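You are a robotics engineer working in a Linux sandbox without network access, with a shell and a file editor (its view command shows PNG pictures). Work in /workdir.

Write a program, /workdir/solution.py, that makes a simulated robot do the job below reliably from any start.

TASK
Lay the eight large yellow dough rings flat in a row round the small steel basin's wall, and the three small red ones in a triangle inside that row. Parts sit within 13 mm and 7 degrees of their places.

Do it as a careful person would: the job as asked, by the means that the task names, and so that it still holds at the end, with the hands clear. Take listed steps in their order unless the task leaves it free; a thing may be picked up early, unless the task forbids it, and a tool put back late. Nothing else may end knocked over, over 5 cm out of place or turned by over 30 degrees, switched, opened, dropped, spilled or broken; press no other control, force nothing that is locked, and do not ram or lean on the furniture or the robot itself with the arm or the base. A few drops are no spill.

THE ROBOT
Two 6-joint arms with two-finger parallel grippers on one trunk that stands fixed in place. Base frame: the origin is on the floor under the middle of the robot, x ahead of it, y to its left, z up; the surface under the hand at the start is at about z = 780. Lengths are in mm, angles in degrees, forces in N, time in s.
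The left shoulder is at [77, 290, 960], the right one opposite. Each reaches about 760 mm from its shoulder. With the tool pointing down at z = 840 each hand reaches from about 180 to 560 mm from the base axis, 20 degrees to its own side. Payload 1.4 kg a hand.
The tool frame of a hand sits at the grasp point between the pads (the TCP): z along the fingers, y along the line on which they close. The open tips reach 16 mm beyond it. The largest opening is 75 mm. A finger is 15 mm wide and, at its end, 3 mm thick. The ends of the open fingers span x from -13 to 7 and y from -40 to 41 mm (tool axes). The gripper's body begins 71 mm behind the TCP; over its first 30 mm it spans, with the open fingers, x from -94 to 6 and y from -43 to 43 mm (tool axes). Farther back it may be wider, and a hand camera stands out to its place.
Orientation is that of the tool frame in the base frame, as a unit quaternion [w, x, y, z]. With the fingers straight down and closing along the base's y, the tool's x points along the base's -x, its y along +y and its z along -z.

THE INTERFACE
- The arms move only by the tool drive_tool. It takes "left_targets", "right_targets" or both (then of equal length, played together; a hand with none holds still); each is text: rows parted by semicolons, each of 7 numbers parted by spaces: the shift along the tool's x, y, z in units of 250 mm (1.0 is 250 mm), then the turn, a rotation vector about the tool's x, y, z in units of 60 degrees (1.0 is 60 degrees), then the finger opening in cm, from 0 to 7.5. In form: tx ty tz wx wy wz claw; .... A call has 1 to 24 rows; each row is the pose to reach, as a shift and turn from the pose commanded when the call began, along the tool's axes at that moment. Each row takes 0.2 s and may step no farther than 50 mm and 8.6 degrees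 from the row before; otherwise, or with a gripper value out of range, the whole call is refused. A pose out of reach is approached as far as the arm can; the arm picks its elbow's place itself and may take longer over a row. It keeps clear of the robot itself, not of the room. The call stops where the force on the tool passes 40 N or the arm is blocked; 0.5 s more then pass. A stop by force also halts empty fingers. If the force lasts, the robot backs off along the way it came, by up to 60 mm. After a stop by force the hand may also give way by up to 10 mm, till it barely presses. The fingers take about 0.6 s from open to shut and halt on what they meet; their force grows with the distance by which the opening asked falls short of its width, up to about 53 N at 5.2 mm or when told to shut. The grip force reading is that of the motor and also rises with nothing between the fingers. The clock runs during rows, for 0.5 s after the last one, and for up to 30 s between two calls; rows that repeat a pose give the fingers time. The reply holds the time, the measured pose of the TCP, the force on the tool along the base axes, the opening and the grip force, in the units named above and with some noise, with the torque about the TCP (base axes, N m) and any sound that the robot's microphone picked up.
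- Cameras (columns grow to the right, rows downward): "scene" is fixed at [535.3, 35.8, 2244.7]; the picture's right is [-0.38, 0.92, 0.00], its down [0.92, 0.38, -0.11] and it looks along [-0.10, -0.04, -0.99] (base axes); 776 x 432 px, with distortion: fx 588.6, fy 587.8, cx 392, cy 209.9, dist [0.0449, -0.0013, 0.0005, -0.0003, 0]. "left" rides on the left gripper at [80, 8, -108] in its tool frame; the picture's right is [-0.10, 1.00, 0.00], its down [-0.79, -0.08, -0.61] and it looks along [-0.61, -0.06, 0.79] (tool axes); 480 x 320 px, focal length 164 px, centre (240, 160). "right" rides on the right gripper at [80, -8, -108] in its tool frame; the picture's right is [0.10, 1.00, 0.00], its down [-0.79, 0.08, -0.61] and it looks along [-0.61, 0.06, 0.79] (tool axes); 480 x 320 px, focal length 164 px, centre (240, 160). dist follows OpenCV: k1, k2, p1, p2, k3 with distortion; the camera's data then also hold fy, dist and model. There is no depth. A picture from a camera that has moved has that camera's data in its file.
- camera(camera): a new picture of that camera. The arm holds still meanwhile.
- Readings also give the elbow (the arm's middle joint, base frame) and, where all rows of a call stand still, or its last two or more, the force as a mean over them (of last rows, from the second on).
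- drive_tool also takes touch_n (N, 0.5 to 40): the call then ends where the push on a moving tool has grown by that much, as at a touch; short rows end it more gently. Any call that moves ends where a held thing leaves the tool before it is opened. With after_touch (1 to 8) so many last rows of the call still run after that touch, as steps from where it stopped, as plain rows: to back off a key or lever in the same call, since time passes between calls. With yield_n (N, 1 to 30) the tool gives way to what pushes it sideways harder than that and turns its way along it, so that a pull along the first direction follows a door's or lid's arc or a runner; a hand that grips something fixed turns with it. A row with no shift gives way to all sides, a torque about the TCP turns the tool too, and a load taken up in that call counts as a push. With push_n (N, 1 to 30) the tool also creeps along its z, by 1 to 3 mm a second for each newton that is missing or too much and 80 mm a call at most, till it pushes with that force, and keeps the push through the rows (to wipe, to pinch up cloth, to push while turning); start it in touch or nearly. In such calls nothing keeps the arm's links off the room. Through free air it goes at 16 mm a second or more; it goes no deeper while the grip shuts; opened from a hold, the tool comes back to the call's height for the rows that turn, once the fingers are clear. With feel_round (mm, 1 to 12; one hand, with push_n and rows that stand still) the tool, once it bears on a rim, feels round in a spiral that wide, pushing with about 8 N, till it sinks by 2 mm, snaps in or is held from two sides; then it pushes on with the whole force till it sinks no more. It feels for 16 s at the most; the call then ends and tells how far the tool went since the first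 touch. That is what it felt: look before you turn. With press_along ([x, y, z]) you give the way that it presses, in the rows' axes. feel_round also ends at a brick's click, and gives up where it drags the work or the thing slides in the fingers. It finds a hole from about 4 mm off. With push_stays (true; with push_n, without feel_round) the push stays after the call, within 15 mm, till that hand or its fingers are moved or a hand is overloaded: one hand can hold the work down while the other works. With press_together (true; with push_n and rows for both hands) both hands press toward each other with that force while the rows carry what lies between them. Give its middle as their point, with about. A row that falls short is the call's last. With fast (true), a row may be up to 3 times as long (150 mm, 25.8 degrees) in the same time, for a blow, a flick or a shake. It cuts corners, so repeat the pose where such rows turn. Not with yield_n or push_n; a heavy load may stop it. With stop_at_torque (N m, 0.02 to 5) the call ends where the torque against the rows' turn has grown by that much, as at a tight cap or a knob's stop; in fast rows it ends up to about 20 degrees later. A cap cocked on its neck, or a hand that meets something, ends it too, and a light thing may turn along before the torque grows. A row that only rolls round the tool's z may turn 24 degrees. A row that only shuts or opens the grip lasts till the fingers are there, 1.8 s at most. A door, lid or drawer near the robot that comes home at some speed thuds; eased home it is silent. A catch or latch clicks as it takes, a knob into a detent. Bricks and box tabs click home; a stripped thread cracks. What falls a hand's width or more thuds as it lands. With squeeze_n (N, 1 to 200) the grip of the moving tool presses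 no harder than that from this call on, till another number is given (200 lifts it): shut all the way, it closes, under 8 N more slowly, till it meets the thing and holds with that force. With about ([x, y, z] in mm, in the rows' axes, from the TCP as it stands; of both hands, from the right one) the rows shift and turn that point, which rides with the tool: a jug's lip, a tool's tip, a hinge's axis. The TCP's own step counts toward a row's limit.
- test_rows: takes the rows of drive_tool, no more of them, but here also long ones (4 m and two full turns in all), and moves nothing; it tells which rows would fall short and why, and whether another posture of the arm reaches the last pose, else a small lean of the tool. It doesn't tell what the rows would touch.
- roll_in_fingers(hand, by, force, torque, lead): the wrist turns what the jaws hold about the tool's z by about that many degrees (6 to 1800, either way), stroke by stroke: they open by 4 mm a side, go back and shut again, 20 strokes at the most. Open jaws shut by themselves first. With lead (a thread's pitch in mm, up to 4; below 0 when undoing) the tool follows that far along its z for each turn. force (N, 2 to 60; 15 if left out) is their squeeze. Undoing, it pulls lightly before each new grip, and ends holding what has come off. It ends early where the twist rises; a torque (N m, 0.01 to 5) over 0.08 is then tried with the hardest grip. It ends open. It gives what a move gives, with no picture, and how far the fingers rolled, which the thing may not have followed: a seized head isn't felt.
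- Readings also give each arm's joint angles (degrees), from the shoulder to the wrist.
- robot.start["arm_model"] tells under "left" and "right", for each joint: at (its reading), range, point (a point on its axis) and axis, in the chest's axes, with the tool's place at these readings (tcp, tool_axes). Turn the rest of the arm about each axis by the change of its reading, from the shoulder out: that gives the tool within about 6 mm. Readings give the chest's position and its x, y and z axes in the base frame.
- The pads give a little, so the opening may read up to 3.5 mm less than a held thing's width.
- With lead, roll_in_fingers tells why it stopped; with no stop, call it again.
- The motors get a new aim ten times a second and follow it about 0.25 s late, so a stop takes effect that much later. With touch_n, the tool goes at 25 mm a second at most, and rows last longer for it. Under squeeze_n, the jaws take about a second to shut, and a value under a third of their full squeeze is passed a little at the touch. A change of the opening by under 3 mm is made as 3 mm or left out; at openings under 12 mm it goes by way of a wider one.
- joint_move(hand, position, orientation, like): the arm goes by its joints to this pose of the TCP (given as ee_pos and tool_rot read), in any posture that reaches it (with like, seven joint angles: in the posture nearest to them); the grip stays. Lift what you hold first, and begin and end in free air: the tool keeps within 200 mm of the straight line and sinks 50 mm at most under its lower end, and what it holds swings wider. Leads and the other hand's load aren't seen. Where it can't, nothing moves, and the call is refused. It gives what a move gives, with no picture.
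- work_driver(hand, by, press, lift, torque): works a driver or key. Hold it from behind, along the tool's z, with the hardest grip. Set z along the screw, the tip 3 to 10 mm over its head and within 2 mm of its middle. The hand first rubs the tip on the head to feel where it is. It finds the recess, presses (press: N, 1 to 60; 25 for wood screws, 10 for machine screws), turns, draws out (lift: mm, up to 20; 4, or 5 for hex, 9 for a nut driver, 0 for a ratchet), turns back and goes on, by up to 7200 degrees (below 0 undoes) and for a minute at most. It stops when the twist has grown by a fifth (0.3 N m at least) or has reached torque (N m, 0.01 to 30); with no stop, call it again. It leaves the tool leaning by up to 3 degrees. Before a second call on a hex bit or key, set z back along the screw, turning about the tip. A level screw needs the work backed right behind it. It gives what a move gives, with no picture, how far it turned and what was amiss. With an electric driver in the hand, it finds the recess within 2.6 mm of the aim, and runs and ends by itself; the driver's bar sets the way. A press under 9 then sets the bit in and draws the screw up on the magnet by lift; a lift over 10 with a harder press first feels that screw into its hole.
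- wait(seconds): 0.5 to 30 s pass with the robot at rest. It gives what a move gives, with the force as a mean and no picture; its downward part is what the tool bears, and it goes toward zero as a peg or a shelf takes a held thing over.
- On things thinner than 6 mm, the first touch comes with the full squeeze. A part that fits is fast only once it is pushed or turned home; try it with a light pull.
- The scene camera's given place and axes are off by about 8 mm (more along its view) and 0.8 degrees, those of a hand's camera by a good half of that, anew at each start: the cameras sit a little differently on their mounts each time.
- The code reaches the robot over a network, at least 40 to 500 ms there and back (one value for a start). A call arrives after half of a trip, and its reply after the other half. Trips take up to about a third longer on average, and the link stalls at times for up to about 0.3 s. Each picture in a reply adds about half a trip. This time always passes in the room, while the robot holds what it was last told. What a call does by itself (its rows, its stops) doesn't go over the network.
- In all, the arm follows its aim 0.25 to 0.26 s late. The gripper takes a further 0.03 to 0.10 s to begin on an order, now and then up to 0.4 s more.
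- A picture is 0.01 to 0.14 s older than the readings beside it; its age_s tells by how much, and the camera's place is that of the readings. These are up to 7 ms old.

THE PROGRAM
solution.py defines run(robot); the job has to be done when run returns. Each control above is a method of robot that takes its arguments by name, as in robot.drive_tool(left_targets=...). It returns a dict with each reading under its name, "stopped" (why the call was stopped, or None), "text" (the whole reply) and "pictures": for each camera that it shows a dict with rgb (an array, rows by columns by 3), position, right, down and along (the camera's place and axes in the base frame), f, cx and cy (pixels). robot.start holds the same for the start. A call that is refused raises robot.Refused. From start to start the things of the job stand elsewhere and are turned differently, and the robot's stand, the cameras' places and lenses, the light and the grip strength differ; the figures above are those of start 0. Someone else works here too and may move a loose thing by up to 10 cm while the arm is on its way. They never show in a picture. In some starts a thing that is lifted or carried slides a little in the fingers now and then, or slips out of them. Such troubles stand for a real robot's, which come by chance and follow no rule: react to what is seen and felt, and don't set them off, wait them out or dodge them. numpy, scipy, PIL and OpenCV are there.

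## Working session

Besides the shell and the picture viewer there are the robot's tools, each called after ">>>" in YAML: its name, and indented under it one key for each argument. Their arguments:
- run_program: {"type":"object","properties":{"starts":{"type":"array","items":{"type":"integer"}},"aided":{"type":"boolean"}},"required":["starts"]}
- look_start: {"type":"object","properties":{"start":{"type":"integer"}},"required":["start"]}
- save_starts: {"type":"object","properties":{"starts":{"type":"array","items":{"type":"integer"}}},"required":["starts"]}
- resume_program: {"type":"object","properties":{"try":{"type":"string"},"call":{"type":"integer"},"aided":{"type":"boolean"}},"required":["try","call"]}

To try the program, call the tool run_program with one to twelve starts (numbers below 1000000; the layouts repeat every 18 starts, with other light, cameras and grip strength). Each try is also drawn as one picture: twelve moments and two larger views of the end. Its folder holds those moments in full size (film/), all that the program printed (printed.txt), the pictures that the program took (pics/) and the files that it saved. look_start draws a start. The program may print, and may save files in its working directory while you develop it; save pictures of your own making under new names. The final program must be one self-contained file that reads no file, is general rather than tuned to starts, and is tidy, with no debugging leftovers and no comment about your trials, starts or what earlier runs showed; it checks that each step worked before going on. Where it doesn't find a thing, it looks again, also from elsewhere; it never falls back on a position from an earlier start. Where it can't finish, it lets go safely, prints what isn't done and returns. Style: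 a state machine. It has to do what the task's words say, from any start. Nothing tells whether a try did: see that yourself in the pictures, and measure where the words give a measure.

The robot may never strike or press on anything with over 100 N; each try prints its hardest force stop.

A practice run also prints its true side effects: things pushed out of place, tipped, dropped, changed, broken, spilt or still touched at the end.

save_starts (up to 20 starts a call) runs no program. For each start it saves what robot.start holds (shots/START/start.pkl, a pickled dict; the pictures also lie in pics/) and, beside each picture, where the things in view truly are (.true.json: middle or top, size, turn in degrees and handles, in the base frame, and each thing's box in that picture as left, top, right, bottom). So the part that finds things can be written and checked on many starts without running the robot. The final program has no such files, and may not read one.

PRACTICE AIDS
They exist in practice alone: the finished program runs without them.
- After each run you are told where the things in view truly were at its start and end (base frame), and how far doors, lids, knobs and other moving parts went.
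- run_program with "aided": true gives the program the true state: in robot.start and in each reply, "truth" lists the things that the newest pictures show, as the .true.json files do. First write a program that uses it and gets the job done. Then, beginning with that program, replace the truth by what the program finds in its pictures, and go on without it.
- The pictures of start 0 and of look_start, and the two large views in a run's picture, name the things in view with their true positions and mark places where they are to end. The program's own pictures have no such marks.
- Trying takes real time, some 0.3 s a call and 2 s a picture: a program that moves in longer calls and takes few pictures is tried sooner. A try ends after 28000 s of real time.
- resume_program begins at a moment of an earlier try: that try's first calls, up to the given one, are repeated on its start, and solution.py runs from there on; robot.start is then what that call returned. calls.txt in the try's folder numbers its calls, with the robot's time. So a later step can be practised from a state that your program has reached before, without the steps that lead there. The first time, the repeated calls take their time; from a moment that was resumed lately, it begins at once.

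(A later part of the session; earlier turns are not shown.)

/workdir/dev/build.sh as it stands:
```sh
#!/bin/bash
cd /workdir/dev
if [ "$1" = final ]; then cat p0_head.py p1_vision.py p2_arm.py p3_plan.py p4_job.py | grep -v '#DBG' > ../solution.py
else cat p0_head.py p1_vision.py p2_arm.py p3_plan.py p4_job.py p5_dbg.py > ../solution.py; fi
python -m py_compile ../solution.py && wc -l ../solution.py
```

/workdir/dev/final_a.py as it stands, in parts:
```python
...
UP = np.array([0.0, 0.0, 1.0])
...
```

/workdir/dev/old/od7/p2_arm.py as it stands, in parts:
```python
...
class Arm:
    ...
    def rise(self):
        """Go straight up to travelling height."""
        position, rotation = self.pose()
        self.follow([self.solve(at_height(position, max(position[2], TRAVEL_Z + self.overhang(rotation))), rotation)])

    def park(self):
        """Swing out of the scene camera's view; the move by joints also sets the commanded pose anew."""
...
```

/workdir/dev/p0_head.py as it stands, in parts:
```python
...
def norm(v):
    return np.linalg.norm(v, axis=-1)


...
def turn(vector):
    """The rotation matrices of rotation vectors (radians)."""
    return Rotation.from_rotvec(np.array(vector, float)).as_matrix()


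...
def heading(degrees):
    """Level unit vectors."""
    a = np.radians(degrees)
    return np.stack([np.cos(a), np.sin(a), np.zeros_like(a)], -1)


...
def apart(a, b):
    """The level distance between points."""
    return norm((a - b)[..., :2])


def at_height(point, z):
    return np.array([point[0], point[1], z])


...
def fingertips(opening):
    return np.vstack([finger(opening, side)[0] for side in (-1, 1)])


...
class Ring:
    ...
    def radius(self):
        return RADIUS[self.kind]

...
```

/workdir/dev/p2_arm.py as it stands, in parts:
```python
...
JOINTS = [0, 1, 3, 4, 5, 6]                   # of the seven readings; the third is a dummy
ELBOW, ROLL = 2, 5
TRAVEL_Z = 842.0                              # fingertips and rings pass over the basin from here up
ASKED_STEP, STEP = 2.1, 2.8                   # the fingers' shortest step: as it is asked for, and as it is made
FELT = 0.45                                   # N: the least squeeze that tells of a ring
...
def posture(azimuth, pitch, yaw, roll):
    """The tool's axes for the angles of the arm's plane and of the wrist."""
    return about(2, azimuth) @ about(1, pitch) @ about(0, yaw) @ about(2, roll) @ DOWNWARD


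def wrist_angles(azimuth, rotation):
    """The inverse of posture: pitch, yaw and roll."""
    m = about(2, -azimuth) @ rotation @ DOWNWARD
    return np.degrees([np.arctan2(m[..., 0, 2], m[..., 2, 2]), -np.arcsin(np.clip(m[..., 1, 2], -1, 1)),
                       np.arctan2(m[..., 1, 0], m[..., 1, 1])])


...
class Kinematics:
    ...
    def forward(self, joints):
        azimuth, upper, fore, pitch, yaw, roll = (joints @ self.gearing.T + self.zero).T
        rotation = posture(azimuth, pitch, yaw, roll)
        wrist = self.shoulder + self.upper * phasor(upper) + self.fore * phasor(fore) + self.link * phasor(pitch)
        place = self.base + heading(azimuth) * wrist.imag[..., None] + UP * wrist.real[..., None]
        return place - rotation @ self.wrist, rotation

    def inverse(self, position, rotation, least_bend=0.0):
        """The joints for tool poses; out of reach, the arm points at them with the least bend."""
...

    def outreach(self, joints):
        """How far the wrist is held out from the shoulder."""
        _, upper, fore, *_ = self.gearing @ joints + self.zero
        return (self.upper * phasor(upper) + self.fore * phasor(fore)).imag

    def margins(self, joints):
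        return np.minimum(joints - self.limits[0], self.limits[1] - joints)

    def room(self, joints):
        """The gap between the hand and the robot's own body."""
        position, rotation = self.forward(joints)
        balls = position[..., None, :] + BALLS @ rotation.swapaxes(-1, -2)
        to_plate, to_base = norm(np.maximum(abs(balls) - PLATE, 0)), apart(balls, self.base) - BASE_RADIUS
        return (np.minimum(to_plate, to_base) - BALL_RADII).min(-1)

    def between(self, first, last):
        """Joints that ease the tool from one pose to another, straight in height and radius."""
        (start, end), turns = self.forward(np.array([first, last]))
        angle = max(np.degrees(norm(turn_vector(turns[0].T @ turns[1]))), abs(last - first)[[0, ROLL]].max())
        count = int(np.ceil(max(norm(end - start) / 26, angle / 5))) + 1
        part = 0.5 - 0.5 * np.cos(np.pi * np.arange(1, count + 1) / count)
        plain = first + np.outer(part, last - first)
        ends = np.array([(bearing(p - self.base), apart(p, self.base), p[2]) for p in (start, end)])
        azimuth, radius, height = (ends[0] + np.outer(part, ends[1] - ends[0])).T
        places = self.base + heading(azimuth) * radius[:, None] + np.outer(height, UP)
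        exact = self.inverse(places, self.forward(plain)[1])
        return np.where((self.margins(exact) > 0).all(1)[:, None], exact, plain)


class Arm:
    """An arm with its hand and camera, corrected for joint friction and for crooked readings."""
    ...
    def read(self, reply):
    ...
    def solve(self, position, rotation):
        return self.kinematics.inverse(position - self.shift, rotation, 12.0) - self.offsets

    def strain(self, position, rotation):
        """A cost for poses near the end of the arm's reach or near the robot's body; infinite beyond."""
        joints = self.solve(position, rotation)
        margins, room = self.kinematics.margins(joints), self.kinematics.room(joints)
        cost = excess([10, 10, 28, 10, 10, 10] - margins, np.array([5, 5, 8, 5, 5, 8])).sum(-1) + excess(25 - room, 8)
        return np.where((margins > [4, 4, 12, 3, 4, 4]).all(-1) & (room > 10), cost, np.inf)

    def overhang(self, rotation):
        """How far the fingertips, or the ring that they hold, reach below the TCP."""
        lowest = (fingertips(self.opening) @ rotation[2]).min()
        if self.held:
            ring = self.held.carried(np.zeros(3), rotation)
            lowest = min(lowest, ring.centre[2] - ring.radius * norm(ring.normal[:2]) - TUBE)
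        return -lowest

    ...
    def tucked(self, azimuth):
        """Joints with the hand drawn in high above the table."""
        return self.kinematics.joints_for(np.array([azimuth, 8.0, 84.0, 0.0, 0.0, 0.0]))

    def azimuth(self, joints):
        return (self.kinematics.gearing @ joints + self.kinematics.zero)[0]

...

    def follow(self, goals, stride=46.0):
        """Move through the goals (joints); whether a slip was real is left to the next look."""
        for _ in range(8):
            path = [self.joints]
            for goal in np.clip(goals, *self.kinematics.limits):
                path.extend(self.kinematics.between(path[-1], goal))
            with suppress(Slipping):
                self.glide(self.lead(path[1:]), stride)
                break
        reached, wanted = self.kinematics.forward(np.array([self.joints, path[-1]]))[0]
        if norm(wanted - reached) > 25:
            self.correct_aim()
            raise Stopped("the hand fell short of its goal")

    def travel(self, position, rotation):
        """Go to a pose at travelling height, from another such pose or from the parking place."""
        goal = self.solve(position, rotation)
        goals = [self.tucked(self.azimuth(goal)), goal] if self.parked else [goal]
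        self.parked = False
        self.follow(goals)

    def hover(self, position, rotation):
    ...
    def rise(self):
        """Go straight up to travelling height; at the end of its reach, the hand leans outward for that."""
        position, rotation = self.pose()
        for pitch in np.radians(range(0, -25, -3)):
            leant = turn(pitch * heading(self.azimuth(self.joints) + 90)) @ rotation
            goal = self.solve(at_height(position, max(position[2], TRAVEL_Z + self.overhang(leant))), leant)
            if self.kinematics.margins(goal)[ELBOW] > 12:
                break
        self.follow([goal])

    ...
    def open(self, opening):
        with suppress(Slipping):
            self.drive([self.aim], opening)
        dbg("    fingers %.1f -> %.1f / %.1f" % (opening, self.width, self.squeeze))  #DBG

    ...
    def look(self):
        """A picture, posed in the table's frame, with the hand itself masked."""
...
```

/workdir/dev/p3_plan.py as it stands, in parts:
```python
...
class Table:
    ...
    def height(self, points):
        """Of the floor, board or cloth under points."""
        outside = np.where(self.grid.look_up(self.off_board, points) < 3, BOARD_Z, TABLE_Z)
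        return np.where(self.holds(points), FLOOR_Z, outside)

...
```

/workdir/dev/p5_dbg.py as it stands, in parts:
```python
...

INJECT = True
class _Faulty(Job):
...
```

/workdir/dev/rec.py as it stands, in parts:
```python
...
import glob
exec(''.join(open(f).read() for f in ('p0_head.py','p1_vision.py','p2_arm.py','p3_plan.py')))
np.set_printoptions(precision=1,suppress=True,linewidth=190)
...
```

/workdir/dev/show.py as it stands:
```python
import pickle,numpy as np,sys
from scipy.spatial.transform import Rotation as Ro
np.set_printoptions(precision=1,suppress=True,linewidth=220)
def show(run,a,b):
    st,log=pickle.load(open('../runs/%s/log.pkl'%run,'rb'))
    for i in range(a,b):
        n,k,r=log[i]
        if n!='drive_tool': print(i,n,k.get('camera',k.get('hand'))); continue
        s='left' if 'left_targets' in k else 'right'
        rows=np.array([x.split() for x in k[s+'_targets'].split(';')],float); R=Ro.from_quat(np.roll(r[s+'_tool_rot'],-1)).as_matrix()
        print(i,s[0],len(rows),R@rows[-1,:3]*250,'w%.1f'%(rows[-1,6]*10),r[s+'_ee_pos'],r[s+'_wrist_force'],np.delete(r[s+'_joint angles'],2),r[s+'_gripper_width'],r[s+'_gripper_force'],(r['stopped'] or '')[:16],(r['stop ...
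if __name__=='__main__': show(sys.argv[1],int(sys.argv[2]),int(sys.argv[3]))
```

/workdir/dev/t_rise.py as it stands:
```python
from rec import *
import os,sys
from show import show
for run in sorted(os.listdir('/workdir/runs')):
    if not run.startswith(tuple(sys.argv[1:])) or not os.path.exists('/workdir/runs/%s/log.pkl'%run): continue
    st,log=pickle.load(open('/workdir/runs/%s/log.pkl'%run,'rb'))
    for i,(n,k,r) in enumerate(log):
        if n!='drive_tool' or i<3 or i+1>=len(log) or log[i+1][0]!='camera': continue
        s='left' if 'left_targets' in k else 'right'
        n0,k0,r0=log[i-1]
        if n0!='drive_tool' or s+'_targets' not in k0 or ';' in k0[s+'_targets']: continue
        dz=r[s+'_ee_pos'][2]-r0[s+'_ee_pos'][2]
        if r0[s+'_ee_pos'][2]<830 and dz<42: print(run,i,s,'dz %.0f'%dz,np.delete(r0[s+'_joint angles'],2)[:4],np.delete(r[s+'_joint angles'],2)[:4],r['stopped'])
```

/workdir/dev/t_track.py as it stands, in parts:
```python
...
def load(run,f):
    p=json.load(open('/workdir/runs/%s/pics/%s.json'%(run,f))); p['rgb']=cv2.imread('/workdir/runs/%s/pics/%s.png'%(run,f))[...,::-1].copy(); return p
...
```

```bash
cd /workdir/dev; python3 - <<'E'
s=open('p2_arm.py').read()
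def rep(a,b):
    global s
    assert s.count(a)==1,a
    s=s.replace(a,b)
rep('ELBOW, ROLL = 2, 5\n','SHOULDER, ELBOW, ROLL = 1, 2, 5\n')
rep('''TRAVEL_Z = 842.0                              # fingertips and rings pass over the basin from here up
''','''TRAVEL_Z = 842.0                              # fingertips and rings hover over the basin from here up
CRUISE_Z = 862.0                              # and pass over it from here up, for a moving arm may sag
''')
rep('''        """Joints that ease the tool from one pose to another, straight in height and radius."""''',
'''        """Joints that ease the tool from one pose to another, straight in height and radius as far as it reaches."""''')
rep('''        exact = self.inverse(places, self.forward(plain)[1])
        return np.where((self.margins(exact) > 0).all(1)[:, None], exact, plain)
''','''        least_bend = min(self.bend(first), self.bend(last), 35.0)
        return np.clip(self.inverse(places, self.forward(plain)[1], least_bend), *self.limits)
''')
rep('''    def outreach(self, joints):''','''    def bend(self, joints):
        """How far the elbow is from straight."""
        _, upper, fore, *_ = self.gearing @ joints + self.zero
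        return fore - upper

    def outreach(self, joints):''')
rep('''    def follow(self, goals, stride=46.0):
        """Move through the goals (joints); whether a slip was real is left to the next look."""
        for _ in range(8):
            path = [self.joints]
            for goal in np.clip(goals, *self.kinematics.limits):
                path.extend(self.kinematics.between(path[-1], goal))
''','''    def lifted(self, path):
        """A path with the shoulder raised wherever the fingertips or their ring are below cruising height."""
        positions, rotations = self.kinematics.forward(path + self.offsets)
        lowest = positions[:, 2] + self.shift[2] - [self.overhang(rotation) for rotation in rotations]
        lever = np.maximum(apart(positions, self.kinematics.base) - self.kinematics.shoulder.imag, 150)
        return path - np.outer(np.degrees(np.maximum(CRUISE_Z - lowest, 0) / lever), np.eye(6)[SHOULDER])

    def follow(self, goals, stride=46.0, cruising=False):
        """Move through the goals (joints); whether a slip was real is left to the next look."""
        for _ in range(8):
            path = [self.joints]
            for goal in np.clip(goals, *self.kinematics.limits):
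                path.extend(self.kinematics.between(path[-1], goal))
            if cruising:
                path = self.lifted(np.array(path))
''')
rep('''        """Go to a pose at travelling height, from another such pose or from the parking place."""
        goal = self.solve(position, rotation)
        goals = [self.tucked(self.azimuth(goal)), goal] if self.parked else [goal]
        self.parked = False
        self.follow(goals)
''','''        """Go up to cruising height, over to a pose and down to it; from the parking place, swing round first."""
        goal = self.solve(position, rotation)
        if self.parked:
            self.parked = False
            self.follow([self.tucked(self.azimuth(goal)), goal], cruising=True)
        else:
            self.follow(self.lifted(self.joints[None]))
            self.follow([goal], cruising=True)
        self.follow([goal])
''')
open('p2_arm.py','w').write(s)
E
cat > t_path.py <<'E'
from rec import *
st=pickle.load(open(sorted(glob.glob('/workdir/shots/*/start.pkl'))[0],'rb'))
arms={s:Arm(type('R',(),{'start':st}),s,[]) for s in ('left','right')}
ns={}; exec(''.join(open('old/od9/'+f).read() for f in ('p0_head.py','p1_vision.py','p2_arm.py')),ns)
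old={s:ns['Kinematics'](st,s) for s in arms}
pairs,rises=pickle.load(open('/tmp/pairs.pkl','rb'))
S=[]
for run,c,side,a,b in pairs:
    arm=arms[side]; k=arm.kinematics; arm.opening=50.; arm.held=None
    Po=np.vstack([a,old[side].between(a,b)])
    a2=arm.lifted(a[None])[0]
    P=arm.lifted(np.vstack([a2,k.between(a2,b)])); p,R=k.forward(P)
    low=p[:,2]+(R[:,2]@fingertips(50.).T).min(1)
    sh=np.sign(np.diff(P[:,1])); sh=sh[abs(np.diff(P[:,1]))>0.02]
    S.append((low.min(),low.max(),k.margins(P)[:,2].min(),k.margins(P).min(),k.room(P).min(),k.room(Po).min(),*abs(np.diff(P,axis=0)).max(0)[1:4],norm(np.diff(p,axis=0)).max(),(np.diff(sh)!=0).sum(),norm(p[-1]-k.forward(b)[0]),k.room(P).min()-k.room(Po).min()))
    if (run,c) in (('054_start1016',183),('055_start1038',223)): print(np.c_[P[::3],p[::3],low[::3]])
S=np.array(S)
for n,v in zip('lowmin lowmax elbowm margin room oldroom dsh del dwr step revs settle droom'.split(),S.T): print(n,np.percentile(v,[0,1,5,50,95,99,100]))
# lifts
out=[]
for run,c,side,j in rises:
    arm=arms[side]; k=arm.kinematics; p,R=k.forward(j); p=at_height(p,803.); j=k.inverse(p,R,12.)
    res=[]
    for crit in (0,0.03,0.04):
        for pitch in range(0,-25,-3):
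            leant=turn(np.radians(pitch)*heading(arm.azimuth(j)+90))@R
            z=max(p[2],TRAVEL_Z+arm.overhang(leant)); g=arm.solve(at_height(p,z),leant)
            if k.margins(g)[ELBOW]>12 and (not crit or j[1]-g[1]>crit*(z-p[2])-0.1): break
        P=np.vstack([j,k.between(j,g)]); res+=[pitch,P[-1,1]-P[:,1].min()]
    out.append([j[1],j[2]]+res)
out=np.array(out)
for i in (2,4,6): print(Counter(out[:,i]),'reversals',(out[:,i+1]>0.08).sum(),'shoulder at leaning',np.percentile(out[out[:,i]<0,0],[0,50,100]) if (out[:,i]<0).any() else None)
E
python3 t_path.py
```

```text
[[  65.    60.4   51.7   53.9  125.6 -112.8  414.9  153.3  877.9  862.1]
 [  64.6   61.    50.1   55.   125.1 -110.3  417.2  151.2  878.6  861.9]
 [  63.6   63.    44.9   58.6  123.6 -102.7  424.   144.8  880.7  861.8]
 [  61.7   61.9   44.7   60.1  121.1  -90.8  430.1  125.3  883.5  861.4]
 [  58.8   60.4   44.7   61.7  117.7  -75.1  436.7   99.4  886.1  861. ]
 [  54.8   58.6   44.7   63.4  113.4  -56.7  443.1   69.9  887.6  861. ]
 [  49.8   57.1   44.7   64.9  108.5  -36.4  449.2   40.1  886.9  861.4]
 [  43.9   55.9   44.7   66.2  103.1  -15.   456.2   13.   885.2  861.6]
 [  37.5   55.5   44.7   67.3   97.6    6.7  465.8   -9.7  881.8  862.3]
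 [  31.2   55.7   44.7   68.2   92.1   28.2  479.7  -28.5  879.7  861.3]
 [  25.5   56.    44.7   68.9   87.    48.7  498.1  -44.7  881.7  860.9]
 [  20.8   56.7   44.7   69.5   82.5   67.5  518.   -59.9  882.3  860.9]
 [  17.2   57.5   44.7   69.8   78.7   83.7  536.6  -74.1  881.7  860.8]
 [  14.6   58.3   44.7   70.    75.8   96.6  551.5  -86.1  880.3  861. ]
 [  13.    58.8   44.7   70.1   73.9  105.4  561.4  -94.7  878.9  861.1]
 [  12.4   58.9   44.7   70.1   73.   109.5  566.   -98.8  879.1  862.1]]
[[  48.6   59.1   47.    66.1  114.1 -113.1  498.5   39.2  880.2  862.6]
 [  48.4   60.    45.3   67.1  113.8 -110.7  499.7   37.4  880.   863. ]
 [  47.7   62.7   39.5   70.5  112.7 -103.4  503.    32.2  879.6  862. ]
 [  46.3   62.8   38.1   71.8  111.   -91.8  502.6   17.8  881.5  861.7]
 [  44.2   61.9   38.1   72.5  108.6  -76.6  500.3   -2.3  883.3  861.3]
 [  41.2   60.9   38.1   73.2  105.7  -58.6  497.   -25.   884.4  861.2]
 [  37.4   60.    38.1   73.9  102.3  -38.6  493.7  -47.5  884.   861.4]
 [  32.7   59.3   38.1   74.6   98.6  -17.4  492.2  -67.3  882.7  861.5]
 [  27.7   59.1   38.1   75.2   94.7    4.4  494.9  -83.5  880.6  862.1]
 [  22.7   59.4   38.1   75.8   91.    26.   503.   -96.6  878.8  861.3]
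 [  18.2   59.6   38.1   76.3   87.4   46.8  516.5 -107.9  880.   860.9]
 [  14.5   60.1   38.1   76.8   84.2   66.2  532.6 -118.8  880.5  860.9]
 [  11.7   60.7   38.1   77.2   81.4   83.2  548.4 -129.3  879.9  860.9]
 [   9.8   61.2   38.1   77.5   79.2   97.2  561.4 -138.5  878.6  861.1]
 [   8.6   61.3   38.1   77.6   77.6  107.3  570.9 -145.5  879.7  862.6]
 [   8.    61.3   38.1   77.7   76.8  112.9  576.1 -149.4  880.4  862.6]]
lowmin [859.8 860.4 860.8 861.9 893.6 902.9 911.3]
lowmax [861.8 861.9 862.  862.9 906.5 914.9 921.6]
elbowm [11.  13.3 18.5 32.3 62.6 68.6 73.4]
margin [ 3.2  4.3  7.4 27.9 52.8 58.6 59.6]
room [ -9.9  28.3  44.7 151.5 256.1 281.7 306.7]
oldroom [ -9.9  27.4  44.8 146.4 252.8 275.7 303.1]
dsh [0.  0.2 0.2 1.  4.7 5.8 9.5]
del [ 0.1  0.2  0.5  1.5  7.1  9.2 15.6]
dwr [0.  0.1 0.2 0.9 3.  4.2 9.3]
step [ 1.4  1.9  2.4 17.3 38.6 41.1 42.5]
revs [0. 0. 0. 0. 2. 4. 5.]
settle [ 0.   0.   0.  13.9 23.8 26.7 40.6]
droom [-5.4 -2.2  0.   4.3 10.3 15.7 25.1]
Counter({np.float64(0.0): 738, np.float64(-3.0): 24}) reversals 62 shoulder at leaning [64.7 67.  70.4]
Counter({np.float64(0.0): 668, np.float64(-3.0): 94}) reversals 1 shoulder at leaning [60.3 63.4 70.4]
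Counter({np.float64(0.0): 595, np.float64(-3.0): 167}) reversals 0 shoulder at leaning [58.1 62.2 70.4]
```

```bash
cd /workdir/dev; python3 - <<'E'
s=open('p2_arm.py').read()
def rep(a,b):
    global s
    assert s.count(a)==1,a
    s=s.replace(a,b)
rep('''        """Go straight up to travelling height; at the end of its reach, the hand leans outward for that."""
''','''        """Go straight up to travelling height.

        Near the end of its reach the hand leans outward for that, so far that the shoulder turns upward all the way.
        """
''')
rep('''            goal = self.solve(at_height(position, max(position[2], TRAVEL_Z + self.overhang(leant))), leant)
            if self.kinematics.margins(goal)[ELBOW] > 12:
''','''            lift = max(TRAVEL_Z + self.overhang(leant) - position[2], 0)
            goal = self.solve(position + lift * UP, leant)
            if self.kinematics.margins(goal)[ELBOW] > 12 and (self.joints - goal)[SHOULDER] > 0.03 * lift - 0.1:
''')
open('p2_arm.py','w').write(s)
E
cat > t_tmp.py <<'E'
from rec import *
st=pickle.load(open(sorted(glob.glob('/workdir/shots/*/start.pkl'))[0],'rb'))
arm=Arm(type('R',(),{'start':st}),'right',[]); k=arm.kinematics; arm.opening=50.
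got=[]
arm.follow=lambda goals,*a,**kw: got.append(goals[-1])
for pitch in (20,0,-20,-40):
    row=[]
    for r in range(160,700,30):
        p=k.base+np.array([r,0,803.]); R=posture(0,pitch,0,0)
        if not np.isfinite(arm.strain(p,R)): row.append('  .'); continue
        arm.joints=arm.solve(p,R); arm.rise(); row.append('%3.0f'%wrist_angles(0,k.forward(got[-1])[1])[0])
    print(pitch,*row)
pairs,rises=pickle.load(open('/tmp/pairs.pkl','rb'))
arms={s:Arm(type('R',(),{'start':st}),s,[]) for s in ('left','right')}
for run,c,side,a,b in pairs:
    arm=arms[side]; k=arm.kinematics; arm.opening=50.
    P=arm.lifted(np.vstack([a,k.between(a,b)])); r=k.room(P)
    if r.min()<25: print(run,c,side,r[[0,-1]],r.min(),a,b,k.forward(np.array([a,b]))[0].ravel())
E
python3 t_tmp.py; cat ../runs/054_start1017/printed.txt
```

```text
20  20  20  20  20  20  20  20  20   .   .   .   .   .   .   .   .   .   .
0   .   0   0   0   0   0   0   0   0   0  -3   .   .   .   .   .   .   .
-20   .   .   . -20 -20 -20 -20 -20 -20 -20 -20 -20 -20 -23   .   .   .   .
-40   .   .   .   .   . -40 -40 -40 -40 -40 -40 -40 -40 -40 -40 -40 -43   .
054_start1012 16 left [55.4 58.9] 11.87602606124824 [ 28.3 -31.7 143.3  42.6  91.7 -52.2] [ 15.3 -27.7 140.6  46.3  85.6  53.9] [264.6 234.9 922.9 246.4 199.  922.6]
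054_start1014 15 left [26.  45.6] -9.86656665784244 [  6.8 -39.3 146.9  47.7  93.1 -51.8] [ -4.2 -31.6 142.3  48.9  90.6  58.9] [243.1 321.7 919.3 257.1 278.2 920.9]
054_start1014 42 right [36.  44.9] -2.6396971796714865 [ -7.3 -33.5 140.8  53.7  88.2  58.3] [  0.5 -31.  138.5  53.3  90.8 -55.4] [ 246.  -280.9  930.7  251.4 -336.9  935.3]
055_start1025 15 left [49.  54.6] 6.68124002251362 [ 27.3 -32.4 142.8  45.4  89.3 -51.1] [ 21.2 -31.9 144.5  43.   86.5  62.4] [254.7 235.5 922.5 237.8 178.4 920.9]
grasp was cut short: the hand fell short of its goal
carry was cut short: the hand fell short of its goal
A yellow ring seems to have left the fingers.
All rings lie in their places.
```

```bash
cd /workdir/dev; sed -i 's/^INJECT = True/INJECT = False/' p5_dbg.py; ./build.sh; awk 'length>120' p2_arm.py | grep -v '#DBG'
```

```text
2012 ../solution.py
```

>>> run_program:
  starts: [1038,1016,1020,1026,1017,1035]

```text
start 1038: the program ran to its end; ended at 1412 s after 740 calls; force stops 0; side effects: none; picture: runs/056_start1038/film.png
truly, at the start (base frame, mm): small steel basin middle [577.0, -163.0, 799.0], turned -91.0 degrees; large yellow dough ring middle [468.0, 343.0, 797.0], turned -69.0 degrees; large yellow dough ring middle [473.0, 224.0, 797.0], turned -136.0 degrees; large yellow dough ring middle [486.0, 142.0, 797.0], turned 99.0 degrees; large yellow dough ring middle [458.0, 38.0, 797.0], turned -157.0 degrees; large yellow dough ring middle [594.0, 313.0, 797.0], turned -155.0 degrees; large yellow dough ring middle [563.0, 222.0, 797.0], turned -165.0 degrees; large yellow dough ring middle [581.0, 130.0, 797.0], turned 119.0 degrees; large yellow dough ring middle [549.0, 26.0, 797.0], turned 62.0 degrees; small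 red dough ring middle [468.0, -379.0, 797.0], turned 4.0 degrees; small red dough ring middle [522.0, -527.0, 797.0], turned 15.0 degrees; small red dough ring middle [549.0, -396.0, 797.0], turned -6.0 degrees; bottle cap middle [560.0, 592.0, 1028.0], turned -90.0 degrees; green water bottle middle [560.0, 592.0, 907.0], turned -90.0 degrees; wide pastry board middle [517.0, 179.0, 786.0], turned -90.0 degrees; narrow pastry board middle [512.0, -460.0, 786.0], turned -87.0 degrees
truly, at the end (base frame, mm): small steel basin middle [576.0, -163.0, 799.0], turned -94.0 degrees; large yellow dough ring middle [573.0, -239.0, 789.0], turned 9.0 degrees; large yellow dough ring middle [632.0, -114.0, 789.0], turned 92.0 degrees; large yellow dough ring middle [626.0, -218.0, 789.0], turned 104.0 degrees; large yellow dough ring middle [652.0, -163.0, 789.0], turned 173.0 degrees; large yellow dough ring middle [522.0, -216.0, 789.0], turned 145.0 degrees; large yellow dough ring middle [571.0, -90.0, 789.0], turned -140.0 degrees; large yellow dough ring middle [520.0, -111.0, 789.0], turned -165.0 degrees; large yellow dough ring middle [500.0, -161.0, 789.0], turned -22.0 degrees; small red dough ring middle [596.0, -165.0, 789.0], turned -43.0 degrees; small red dough ring middle [561.0, -138.0, 789.0], turned 33.0 degrees; small red dough ring middle [562.0, -185.0, 789.0], turned -61.0 degrees; green water bottle middle [560.0, 592.0, 907.0], turned -90.0 degrees
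truly, parts that move: kitchen scale tare button slides from 0 (shut) to 2 (open) mm: -0 at the start, -0 to -0 on the way, -0 at the end; hanging ring turns from -1 (shut) to 100 (open) degrees: -0.4 at the start, -0.4 to -0.4 on the way, -0.4 at the end
All rings lie in their places.
clock 1412 calls 740 real 2627

start 1016: the program ran to its end; ended at 1113 s after 614 calls; force stops 0; side effects: none; picture: runs/056_start1016/film.png
truly, at the start (base frame, mm): small steel basin middle [565.0, -131.0, 799.0], turned -88.0 degrees; large yellow dough ring middle [387.0, 348.0, 797.0], turned 178.0 degrees; large yellow dough ring middle [397.0, 245.0, 797.0], turned 164.0 degrees; large yellow dough ring middle [417.0, 147.0, 797.0], turned -65.0 degrees; large yellow dough ring middle [407.0, 54.0, 797.0], turned 14.0 degrees; large yellow dough ring middle [548.0, 350.0, 796.0], turned -90.0 degrees; large yellow dough ring middle [545.0, 251.0, 797.0], turned 0.0 degrees; large yellow dough ring middle [552.0, 140.0, 797.0], turned 14.0 degrees; large yellow dough ring middle [520.0, 43.0, 797.0], turned -74.0 degrees; small red dough ring middle [407.0, -335.0, 797.0], turned 137.0 degrees; small red dough ring middle [451.0, -397.0, 797.0], turned 81.0 degrees; small red dough ring middle [467.0, -552.0, 794.0], turned 120.0 degrees; bottle cap middle [510.0, 592.0, 1028.0], turned -90.0 degrees; green water bottle middle [510.0, 592.0, 907.0], turned -90.0 degrees; wide pastry board middle [470.0, 199.0, 786.0], turned -87.0 degrees; narrow pastry board middle [450.0, -427.0, 786.0], turned -83.0 degrees
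truly, at the end (base frame, mm): small steel basin middle [567.0, -129.0, 799.0], turned -88.0 degrees; large yellow dough ring middle [566.0, -206.0, 789.0], turned 164.0 degrees; large yellow dough ring middle [563.0, -55.0, 789.0], turned -69.0 degrees; large yellow dough ring middle [620.0, -182.0, 789.0], turned -124.0 degrees; large yellow dough ring middle [642.0, -129.0, 789.0], turned 12.0 degrees; large yellow dough ring middle [491.0, -131.0, 789.0], turned -9.0 degrees; large yellow dough ring middle [515.0, -185.0, 789.0], turned -18.0 degrees; large yellow dough ring middle [513.0, -79.0, 789.0], turned 15.0 degrees; large yellow dough ring middle [621.0, -76.0, 789.0], turned 38.0 degrees; small red dough ring middle [593.0, -131.0, 789.0], turned 88.0 degrees; small red dough ring middle [554.0, -151.0, 789.0], turned 117.0 degrees; small red dough ring middle [556.0, -112.0, 789.0], turned 89.0 degrees; bottle cap middle [510.0, 592.0, 1028.0], turned -90.0 degrees; green water bottle middle [510.0, 592.0, 907.0], turned -90.0 degrees; narrow pastry board middle [451.0, -428.0, 786.0], turned -82.0 degrees
truly, parts that move: hanging ring turns from -1 (shut) to 100 (open) degrees: -0.4 at the start, -0.4 to -0.4 on the way, -0.4 at the end; kitchen scale tare button slides from 0 (shut) to 2 (open) mm: -0 at the start, -0 to -0 on the way, -0 at the end
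All rings lie in their places.
clock 1113 calls 614 real 1983

start 1020: the program ran to its end; ended at 1624 s after 760 calls; force stops 0; side effects: none; picture: runs/056_start1020/film.png
truly, at the start (base frame, mm): small steel basin middle [577.0, -163.0, 799.0], turned -91.0 degrees; large yellow dough ring middle [468.0, 343.0, 797.0], turned -69.0 degrees; large yellow dough ring middle [473.0, 224.0, 797.0], turned -136.0 degrees; large yellow dough ring middle [486.0, 142.0, 797.0], turned 99.0 degrees; large yellow dough ring middle [458.0, 38.0, 797.0], turned -157.0 degrees; large yellow dough ring middle [594.0, 313.0, 797.0], turned -155.0 degrees; large yellow dough ring middle [563.0, 222.0, 797.0], turned -165.0 degrees; large yellow dough ring middle [581.0, 130.0, 797.0], turned 119.0 degrees; large yellow dough ring middle [549.0, 26.0, 797.0], turned 62.0 degrees; small red dough ring middle [468.0, -379.0, 797.0], turned 4.0 degrees; small red dough ring middle [522.0, -527.0, 797.0], turned 15.0 degrees; small red dough ring middle [549.0, -396.0, 797.0], turned -6.0 degrees; bottle cap middle [560.0, 592.0, 1028.0], turned -90.0 degrees; green water bottle middle [560.0, 592.0, 907.0], turned -90.0 degrees; wide pastry board middle [517.0, 179.0, 786.0], turned -90.0 degrees; narrow pastry board middle [512.0, -460.0, 786.0], turned -87.0 degrees
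truly, at the end (base frame, mm): small steel basin middle [577.0, -164.0, 799.0], turned -96.0 degrees; large yellow dough ring middle [572.0, -89.0, 789.0], turned -97.0 degrees; large yellow dough ring middle [628.0, -112.0, 789.0], turned 18.0 degrees; large yellow dough ring middle [629.0, -218.0, 789.0], turned -11.0 degrees; large yellow dough ring middle [653.0, -166.0, 789.0], turned 171.0 degrees; large yellow dough ring middle [521.0, -217.0, 789.0], turned -66.0 degrees; large yellow dough ring middle [572.0, -240.0, 789.0], turned 179.0 degrees; large yellow dough ring middle [523.0, -111.0, 789.0], turned -158.0 degrees; large yellow dough ring middle [501.0, -165.0, 789.0], turned -149.0 degrees; small red dough ring middle [601.0, -170.0, 789.0], turned 30.0 degrees; small red dough ring middle [564.0, -145.0, 789.0], turned -147.0 degrees; small red dough ring middle [563.0, -185.0, 789.0], turned -61.0 degrees; bottle cap middle [560.0, 592.0, 1028.0], turned -90.0 degrees; green water bottle middle [560.0, 592.0, 907.0], turned -90.0 degrees
truly, parts that move: hanging ring turns from -1 (shut) to 100 (open) degrees: -0.4 at the start, -0.4 to -0.4 on the way, -0.4 at the end; kitchen scale tare button slides from 0 (shut) to 2 (open) mm: -0 at the start, -0 to -0 on the way, -0 at the end
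All rings lie in their places.
clock 1624 calls 760 real 2996

start 1026: the program ran to its end; ended at 1280 s after 643 calls; force stops 0; side effects: none; picture: runs/056_start1026/film.png
truly, at the start (base frame, mm): small steel basin middle [547.0, -106.0, 799.0], turned -87.0 degrees; large yellow dough ring middle [404.0, 393.0, 797.0], turned 47.0 degrees; large yellow dough ring middle [343.0, 293.0, 794.0], turned 155.0 degrees; large yellow dough ring middle [331.0, 205.0, 794.0], turned 128.0 degrees; large yellow dough ring middle [371.0, 97.0, 797.0], turned 178.0 degrees; large yellow dough ring middle [487.0, 358.0, 797.0], turned 84.0 degrees; large yellow dough ring middle [507.0, 264.0, 797.0], turned -55.0 degrees; large yellow dough ring middle [466.0, 185.0, 797.0], turned -21.0 degrees; large yellow dough ring middle [452.0, 103.0, 797.0], turned -82.0 degrees; small red dough ring middle [390.0, -306.0, 797.0], turned -104.0 degrees; small red dough ring middle [430.0, -397.0, 797.0], turned -13.0 degrees; small red dough ring middle [349.0, -483.0, 797.0], turned -48.0 degrees; wide pastry board middle [426.0, 235.0, 786.0], turned -98.0 degrees; narrow pastry board middle [397.0, -422.0, 786.0], turned -98.0 degrees
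truly, at the end (base frame, mm): small steel basin middle [529.0, -111.0, 799.0], turned -88.0 degrees; large yellow dough ring middle [478.0, -168.0, 789.0], turned 93.0 degrees; large yellow dough ring middle [454.0, -113.0, 789.0], turned 138.0 degrees; large yellow dough ring middle [579.0, -167.0, 789.0], turned -63.0 degrees; large yellow dough ring middle [600.0, -111.0, 789.0], turned 178.0 degrees; large yellow dough ring middle [528.0, -188.0, 789.0], turned 131.0 degrees; large yellow dough ring middle [478.0, -60.0, 789.0], turned -56.0 degrees; large yellow dough ring middle [528.0, -38.0, 789.0], turned 2.0 degrees; large yellow dough ring middle [580.0, -59.0, 789.0], turned 19.0 degrees; small red dough ring middle [517.0, -89.0, 789.0], turned -14.0 degrees; small red dough ring middle [550.0, -111.0, 789.0], turned -14.0 degrees; small red dough ring middle [516.0, -134.0, 789.0], turned 31.0 degrees; bottle cap middle [460.0, 642.0, 1028.0], turned -90.0 degrees; narrow pastry board middle [397.0, -420.0, 786.0], turned -97.0 degrees; green water bottle middle [460.0, 642.0, 907.0], turned -90.0 degrees
truly, parts that move: kitchen scale tare button slides from 0 (shut) to 2 (open) mm: -0 at the start, -0 to -0 on the way, -0 at the end; hanging ring turns from -1 (shut) to 100 (open) degrees: -0.4 at the start, -0.4 to -0.4 on the way, -0.4 at the end
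lay was cut short: the hand fell short of its goal
All rings lie in their places.
clock 1280 calls 643 real 2378

start 1017: the program ran to its end; ended at 1233 s after 658 calls; force stops 0; side effects: none; picture: runs/056_start1017/film.png
truly, at the start (base frame, mm): small steel basin middle [552.0, -143.0, 799.0], turned -89.0 degrees; large yellow dough ring middle [463.0, 355.0, 797.0], turned -160.0 degrees; large yellow dough ring middle [464.0, 231.0, 797.0], turned -137.0 degrees; large yellow dough ring middle [465.0, 147.0, 797.0], turned -164.0 degrees; large yellow dough ring middle [474.0, 34.0, 797.0], turned 93.0 degrees; large yellow dough ring middle [553.0, 315.0, 797.0], turned 90.0 degrees; large yellow dough ring middle [554.0, 227.0, 797.0], turned -166.0 degrees; large yellow dough ring middle [552.0, 141.0, 797.0], turned -14.0 degrees; large yellow dough ring middle [561.0, 30.0, 797.0], turned 168.0 degrees; small red dough ring middle [539.0, -323.0, 797.0], turned 155.0 degrees; small red dough ring middle [539.0, -396.0, 797.0], turned -74.0 degrees; small red dough ring middle [446.0, -516.0, 797.0], turned -39.0 degrees; green water bottle middle [560.0, 592.0, 907.0], turned -90.0 degrees; narrow pastry board middle [514.0, -425.0, 786.0], turned -117.0 degrees; wide pastry board middle [507.0, 186.0, 786.0], turned -91.0 degrees
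truly, at the end (base frame, mm): small steel basin middle [516.0, -151.0, 799.0], turned -90.0 degrees; large yellow dough ring middle [515.0, -228.0, 789.0], turned -141.0 degrees; large yellow dough ring middle [570.0, -101.0, 789.0], turned -83.0 degrees; large yellow dough ring middle [568.0, -206.0, 789.0], turned 81.0 degrees; large yellow dough ring middle [586.0, -153.0, 789.0], turned 86.0 degrees; large yellow dough ring middle [518.0, -78.0, 789.0], turned -102.0 degrees; large yellow dough ring middle [463.0, -204.0, 789.0], turned 176.0 degrees; large yellow dough ring middle [462.0, -97.0, 789.0], turned -19.0 degrees; large yellow dough ring middle [441.0, -152.0, 789.0], turned -179.0 degrees; small red dough ring middle [538.0, -153.0, 789.0], turned 154.0 degrees; small red dough ring middle [505.0, -173.0, 789.0], turned -122.0 degrees; small red dough ring middle [502.0, -128.0, 789.0], turned 20.0 degrees
truly, parts that move: hanging ring turns from -1 (shut) to 100 (open) degrees: -0.4 at the start, -0.4 to -0.4 on the way, -0.4 at the end; kitchen scale tare button slides from 0 (shut) to 2 (open) mm: -0 at the start, -0 to -0 on the way, -0 at the end
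All rings lie in their places.
clock 1233 calls 658 real 2366

start 1035: the program ran to its end; ended at 1308 s after 660 calls; force stops 0; side effects: none; picture: runs/056_start1035/film.png
truly, at the start (base frame, mm): small steel basin middle [552.0, -143.0, 799.0], turned -89.0 degrees; large yellow dough ring middle [463.0, 355.0, 797.0], turned -160.0 degrees; large yellow dough ring middle [464.0, 231.0, 797.0], turned -137.0 degrees; large yellow dough ring middle [465.0, 147.0, 797.0], turned -164.0 degrees; large yellow dough ring middle [474.0, 34.0, 797.0], turned 93.0 degrees; large yellow dough ring middle [553.0, 315.0, 797.0], turned 90.0 degrees; large yellow dough ring middle [554.0, 227.0, 797.0], turned -166.0 degrees; large yellow dough ring middle [552.0, 141.0, 797.0], turned -14.0 degrees; large yellow dough ring middle [561.0, 30.0, 797.0], turned 168.0 degrees; small red dough ring middle [539.0, -323.0, 797.0], turned 155.0 degrees; small red dough ring middle [539.0, -396.0, 797.0], turned -74.0 degrees; small red dough ring middle [446.0, -516.0, 797.0], turned -39.0 degrees; bottle cap middle [560.0, 592.0, 1028.0], turned -90.0 degrees; green water bottle middle [560.0, 592.0, 907.0], turned -90.0 degrees; narrow pastry board middle [514.0, -425.0, 786.0], turned -117.0 degrees; wide pastry board middle [507.0, 186.0, 786.0], turned -91.0 degrees
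truly, at the end (base frame, mm): small steel basin middle [519.0, -151.0, 799.0], turned -89.0 degrees; large yellow dough ring middle [519.0, -228.0, 789.0], turned -149.0 degrees; large yellow dough ring middle [572.0, -99.0, 789.0], turned -52.0 degrees; large yellow dough ring middle [572.0, -203.0, 789.0], turned 15.0 degrees; large yellow dough ring middle [595.0, -153.0, 789.0], turned 93.0 degrees; large yellow dough ring middle [519.0, -76.0, 789.0], turned -43.0 degrees; large yellow dough ring middle [468.0, -205.0, 789.0], turned 163.0 degrees; large yellow dough ring middle [466.0, -97.0, 789.0], turned -14.0 degrees; large yellow dough ring middle [443.0, -149.0, 789.0], turned 151.0 degrees; small red dough ring middle [507.0, -173.0, 789.0], turned 112.0 degrees; small red dough ring middle [548.0, -152.0, 789.0], turned -123.0 degrees; small red dough ring middle [504.0, -129.0, 789.0], turned -9.0 degrees; bottle cap middle [560.0, 592.0, 1028.0], turned -90.0 degrees
truly, parts that move: hanging ring turns from -1 (shut) to 100 (open) degrees: -0.4 at the start, -0.4 to -0.4 on the way, -0.4 at the end; kitchen scale tare button slides from 0 (shut) to 2 (open) mm: -0 at the start, -0 to -0 on the way, -0 at the end
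All rings lie in their places.
clock 1308 calls 660 real 2355
```

```bash
cd /workdir/dev; python3 t_dip.py 056; python3 t_rise.py 056; for r in ../runs/056*; do echo $r; grep -E "^  table" $r/dbg.txt | awk '{print $2,$3,$4}' | sed 's/\].*//' | uniq | tr '\n' ';'; echo; done; grep -n "cut short\|STOPPED" ../runs/056_start1026/dbg.txt | grep -v "force on the tool changed" | head -30
```

```text
24
z [872.  872.2 872.8 875.1 876.8 878.8 879.4 879.5] cmd [861.  862.3 866.8 870.6 882.1 887.8 891.6 893.8]
../runs/056_start1016
[ 568.2 -129.9;[ 509.6 -157.3;[ 510.7 -156.6;[ 510.8 -156.6;[ 510.7 -156.6;[ 510.8 -156.6;[ 510.7 -156.6;[ 570. -127.8;
../runs/056_start1017
[ 547.1 -126.4;[ 514.3 -135.4;[ 514.4 -135.4;[ 514.3 -135.4;[ 514.4 -135.4;[ 514.3 -135.4;[ 514.4 -135.4;[ 514.4 -135.3;[ 514.4 -135.4;[ 510.9 -134.2;[ 511. -134.2;[ 510.9 -134.2;
../runs/056_start1020
[ 593.9 -160.;[ 529.1 -192.6;[ 529.2 -192.7;[ 529.1 -192.7;[ 529.2 -192.7;[ 529.1 -192.8;[ 529.1 -192.7;[ 529.1 -192.8;[ 530.1 -189.8;[ 530. -189.8;[ 530. -189.9;[ 528. -189.;[ 528. -189.1;[ 528. -189.;[ 594.3 -161.5;
../runs/056_start1026
[ 539.7 -109.;[ 539.7 -108.9;[589.4 -94.3;[ 520.4 -118.;[ 520.3 -117.8;[ 521.9 -117.5;[ 523.5 -118.3;[ 522.8 -118.;[ 522.8 -117.9;[ 522.4 -115.8;[ 522.2 -114.4;[ 522. -114.3;[ 521.9 -114.2;[ 521.8 -114.2;
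../runs/056_start1035
[ 542.7 -160.7;[ 509.2 -170.2;[ 509.3 -170.1;[ 509.5 -170.1;[ 509.6 -170.;[ 509.5 -170.;[ 509.6 -170.1;[ 510. -168.9;[ 510. -168.8;
../runs/056_start1038
[ 590.4 -154.9;[ 590.4 -155.;[ 525.8 -186.4;[ 526.6 -184.;[ 526.5 -184.;[ 526.4 -183.5;[ 523.5 -184.2;[ 523.4 -184.2;[ 523.5 -184.2;[ 523.4 -184.2;[ 523.5 -184.2;[ 589.4 -155.6;
172:  STOPPED drive_tool stopped in row 1 (left hand): the held thing left the tool; the commanded pose is now the 
285:  STOPPED drive_tool stopped in row 1 (right hand): the held thing left the tool; the commanded pose is now the
327:  STOPPED drive_tool stopped in row 1 (left hand): the held thing left the tool; the commanded pose is now the 
548:  STOPPED drive_tool stopped in row 1 (right hand): the held thing left the tool; the commanded pose is now the
```

```bash
cd /workdir/dev; grep -n "RECOVER" -B22 -A16 ../runs/056_start1026/dbg.txt | cut -c1-220; cat fails.py | head -30
```

```text
133-  drop wrist [ -11.2   22.  -106.8] closing vs radial -45 back vs inward 45 ring tilt 6 clear wall 3.8 rings 4.0
134-  held [-1.   0.  12.1] [20.  0.] -> d [ 3.6 -0.3 -0.4] [37.7 -2.7] q 0.78 sq 0.9 w 49.9 exp tilt 5 
135-  rim [ 3.2 -1.3 -1.2] q 0.50
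136-  near [ 1.5  3.4 -0.2] q0.8
137-  target [-0.5  0.5  0. ] gap 1.3
138-== LAY t=410 call=189
139-  low 26 miss [-1.4 -2.1 -3.7]
140-  held [-1.   0.  12.1] [20.  0.] -> d [ 0.5 -0.2 -0.3] [-3.7 -1. ] q 0.86 sq 1.4 w 49.9 exp tilt 5 
141-  rim [-0.4 -1.  -1.3] q 0.53
142-  near [0.5 2.5 0.2] q0.8 NEW[ 600.9 -147.8  799.4] q0.5
143-  target [-0.5  0.5  0. ] gap 1.3
144-  low 13 miss [-0.9 -1.7 -0.9]
145-  held [-1.   0.  12.1] [20.  0.] -> d [ 0.4 -0.3 -0.4] [-2.9 -5.1] q 0.92 sq 0.8 w 49.9 exp tilt 5 
146-  rim [-0.3 -0.8 -0.6] q 0.54
147-  near [0.1 4.  0.2] q0.6
148-  target [-0.5  0.5  0. ] gap 1.3
149-  STOPPED drive_tool stopped in row 6 (right hand): the force on the tool changed by as much as was asked; the 
150-    stop at 6.2
151-  STOPPED drive_tool stopped in row 3 (right hand): the force on the tool changed by as much as was asked; the 
152-    stop at 6.4
153-  laid [-1.3 -1.7  6.4] bend 22
154-    fingers 57.4 -> 57.6 / 0.0
155:== RECOVER t=424 call=199
156-== SURVEY t=426 call=200
157-  table [ 523.5 -118.3] 11 placed 3 phase {'yellow': 0, 'red': 0} 
158-   in basin r71.6/a46 r74.4/a-48 r69.8/a1
159-== DECIDE t=435 call=204
160-  transfer left yellow [481.1 349.5 797. ] tilt 0 -> [356. 100. 797.] RELAY cost 6.7 slant 0 wrist [  1.6  -3.  102.8] tries 0
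161-== APPROACH t=435 call=204
162-    fingers 69.4 -> 69.7 / 0.0
163-  hover d [-3.6  8.3 -5. ] tilt 2 dir 161 q 0.92 guess tilt 0 dir 0 
164-== GRASP t=452 call=209
165-  low 26 miss [ 0.8 -3.1  0.4] d [-0.5  1.3 -1.6] tilt 2 dir 171 q 0.89 guess tilt 0 dir 0 
166-  low 13 miss [ 0.7 -3.2  0.5] d [-0.6  1.3 -1.7] tilt 2 dir 158 q 0.80 guess tilt 0 dir 0 
167-  STOPPED drive_tool stopped in row 9 (left hand): the force on the tool changed by as much as was asked; the c
168-    stop at 0.9
169-  down [ 0.8 -1.8 -0.9] True bend 64
170-    fingers 55.9 -> 55.6 / 0.0
171-    fingers 53.5 -> 52.7 / 1.1
"""fails.py RUNPREFIX : transfers that did not end in a plain lay"""
import sys,glob,re
for d in sorted(sum((glob.glob('/workdir/runs/%s*'%a) for a in sys.argv[1:]),[])):
    txt=open(d+'/dbg.txt').read()
    for part in txt.split('== DECIDE')[1:]:
        st=re.findall(r'== (\w+)',part)
        if st[:1]==['APPROACH'] and (st!=['APPROACH','GRASP','CARRY','LAY','SURVEY'] or '  laid' not in part):
            print('#####',d.split('/')[-1],st)
            for l in part.split('\n'):
                if not re.match(r'\s+(fingers|table|in basin|near|STOPPED.*(as was asked|left the tool))',l) and l.strip() and not l.startswith('=='): print(l[:165])
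```

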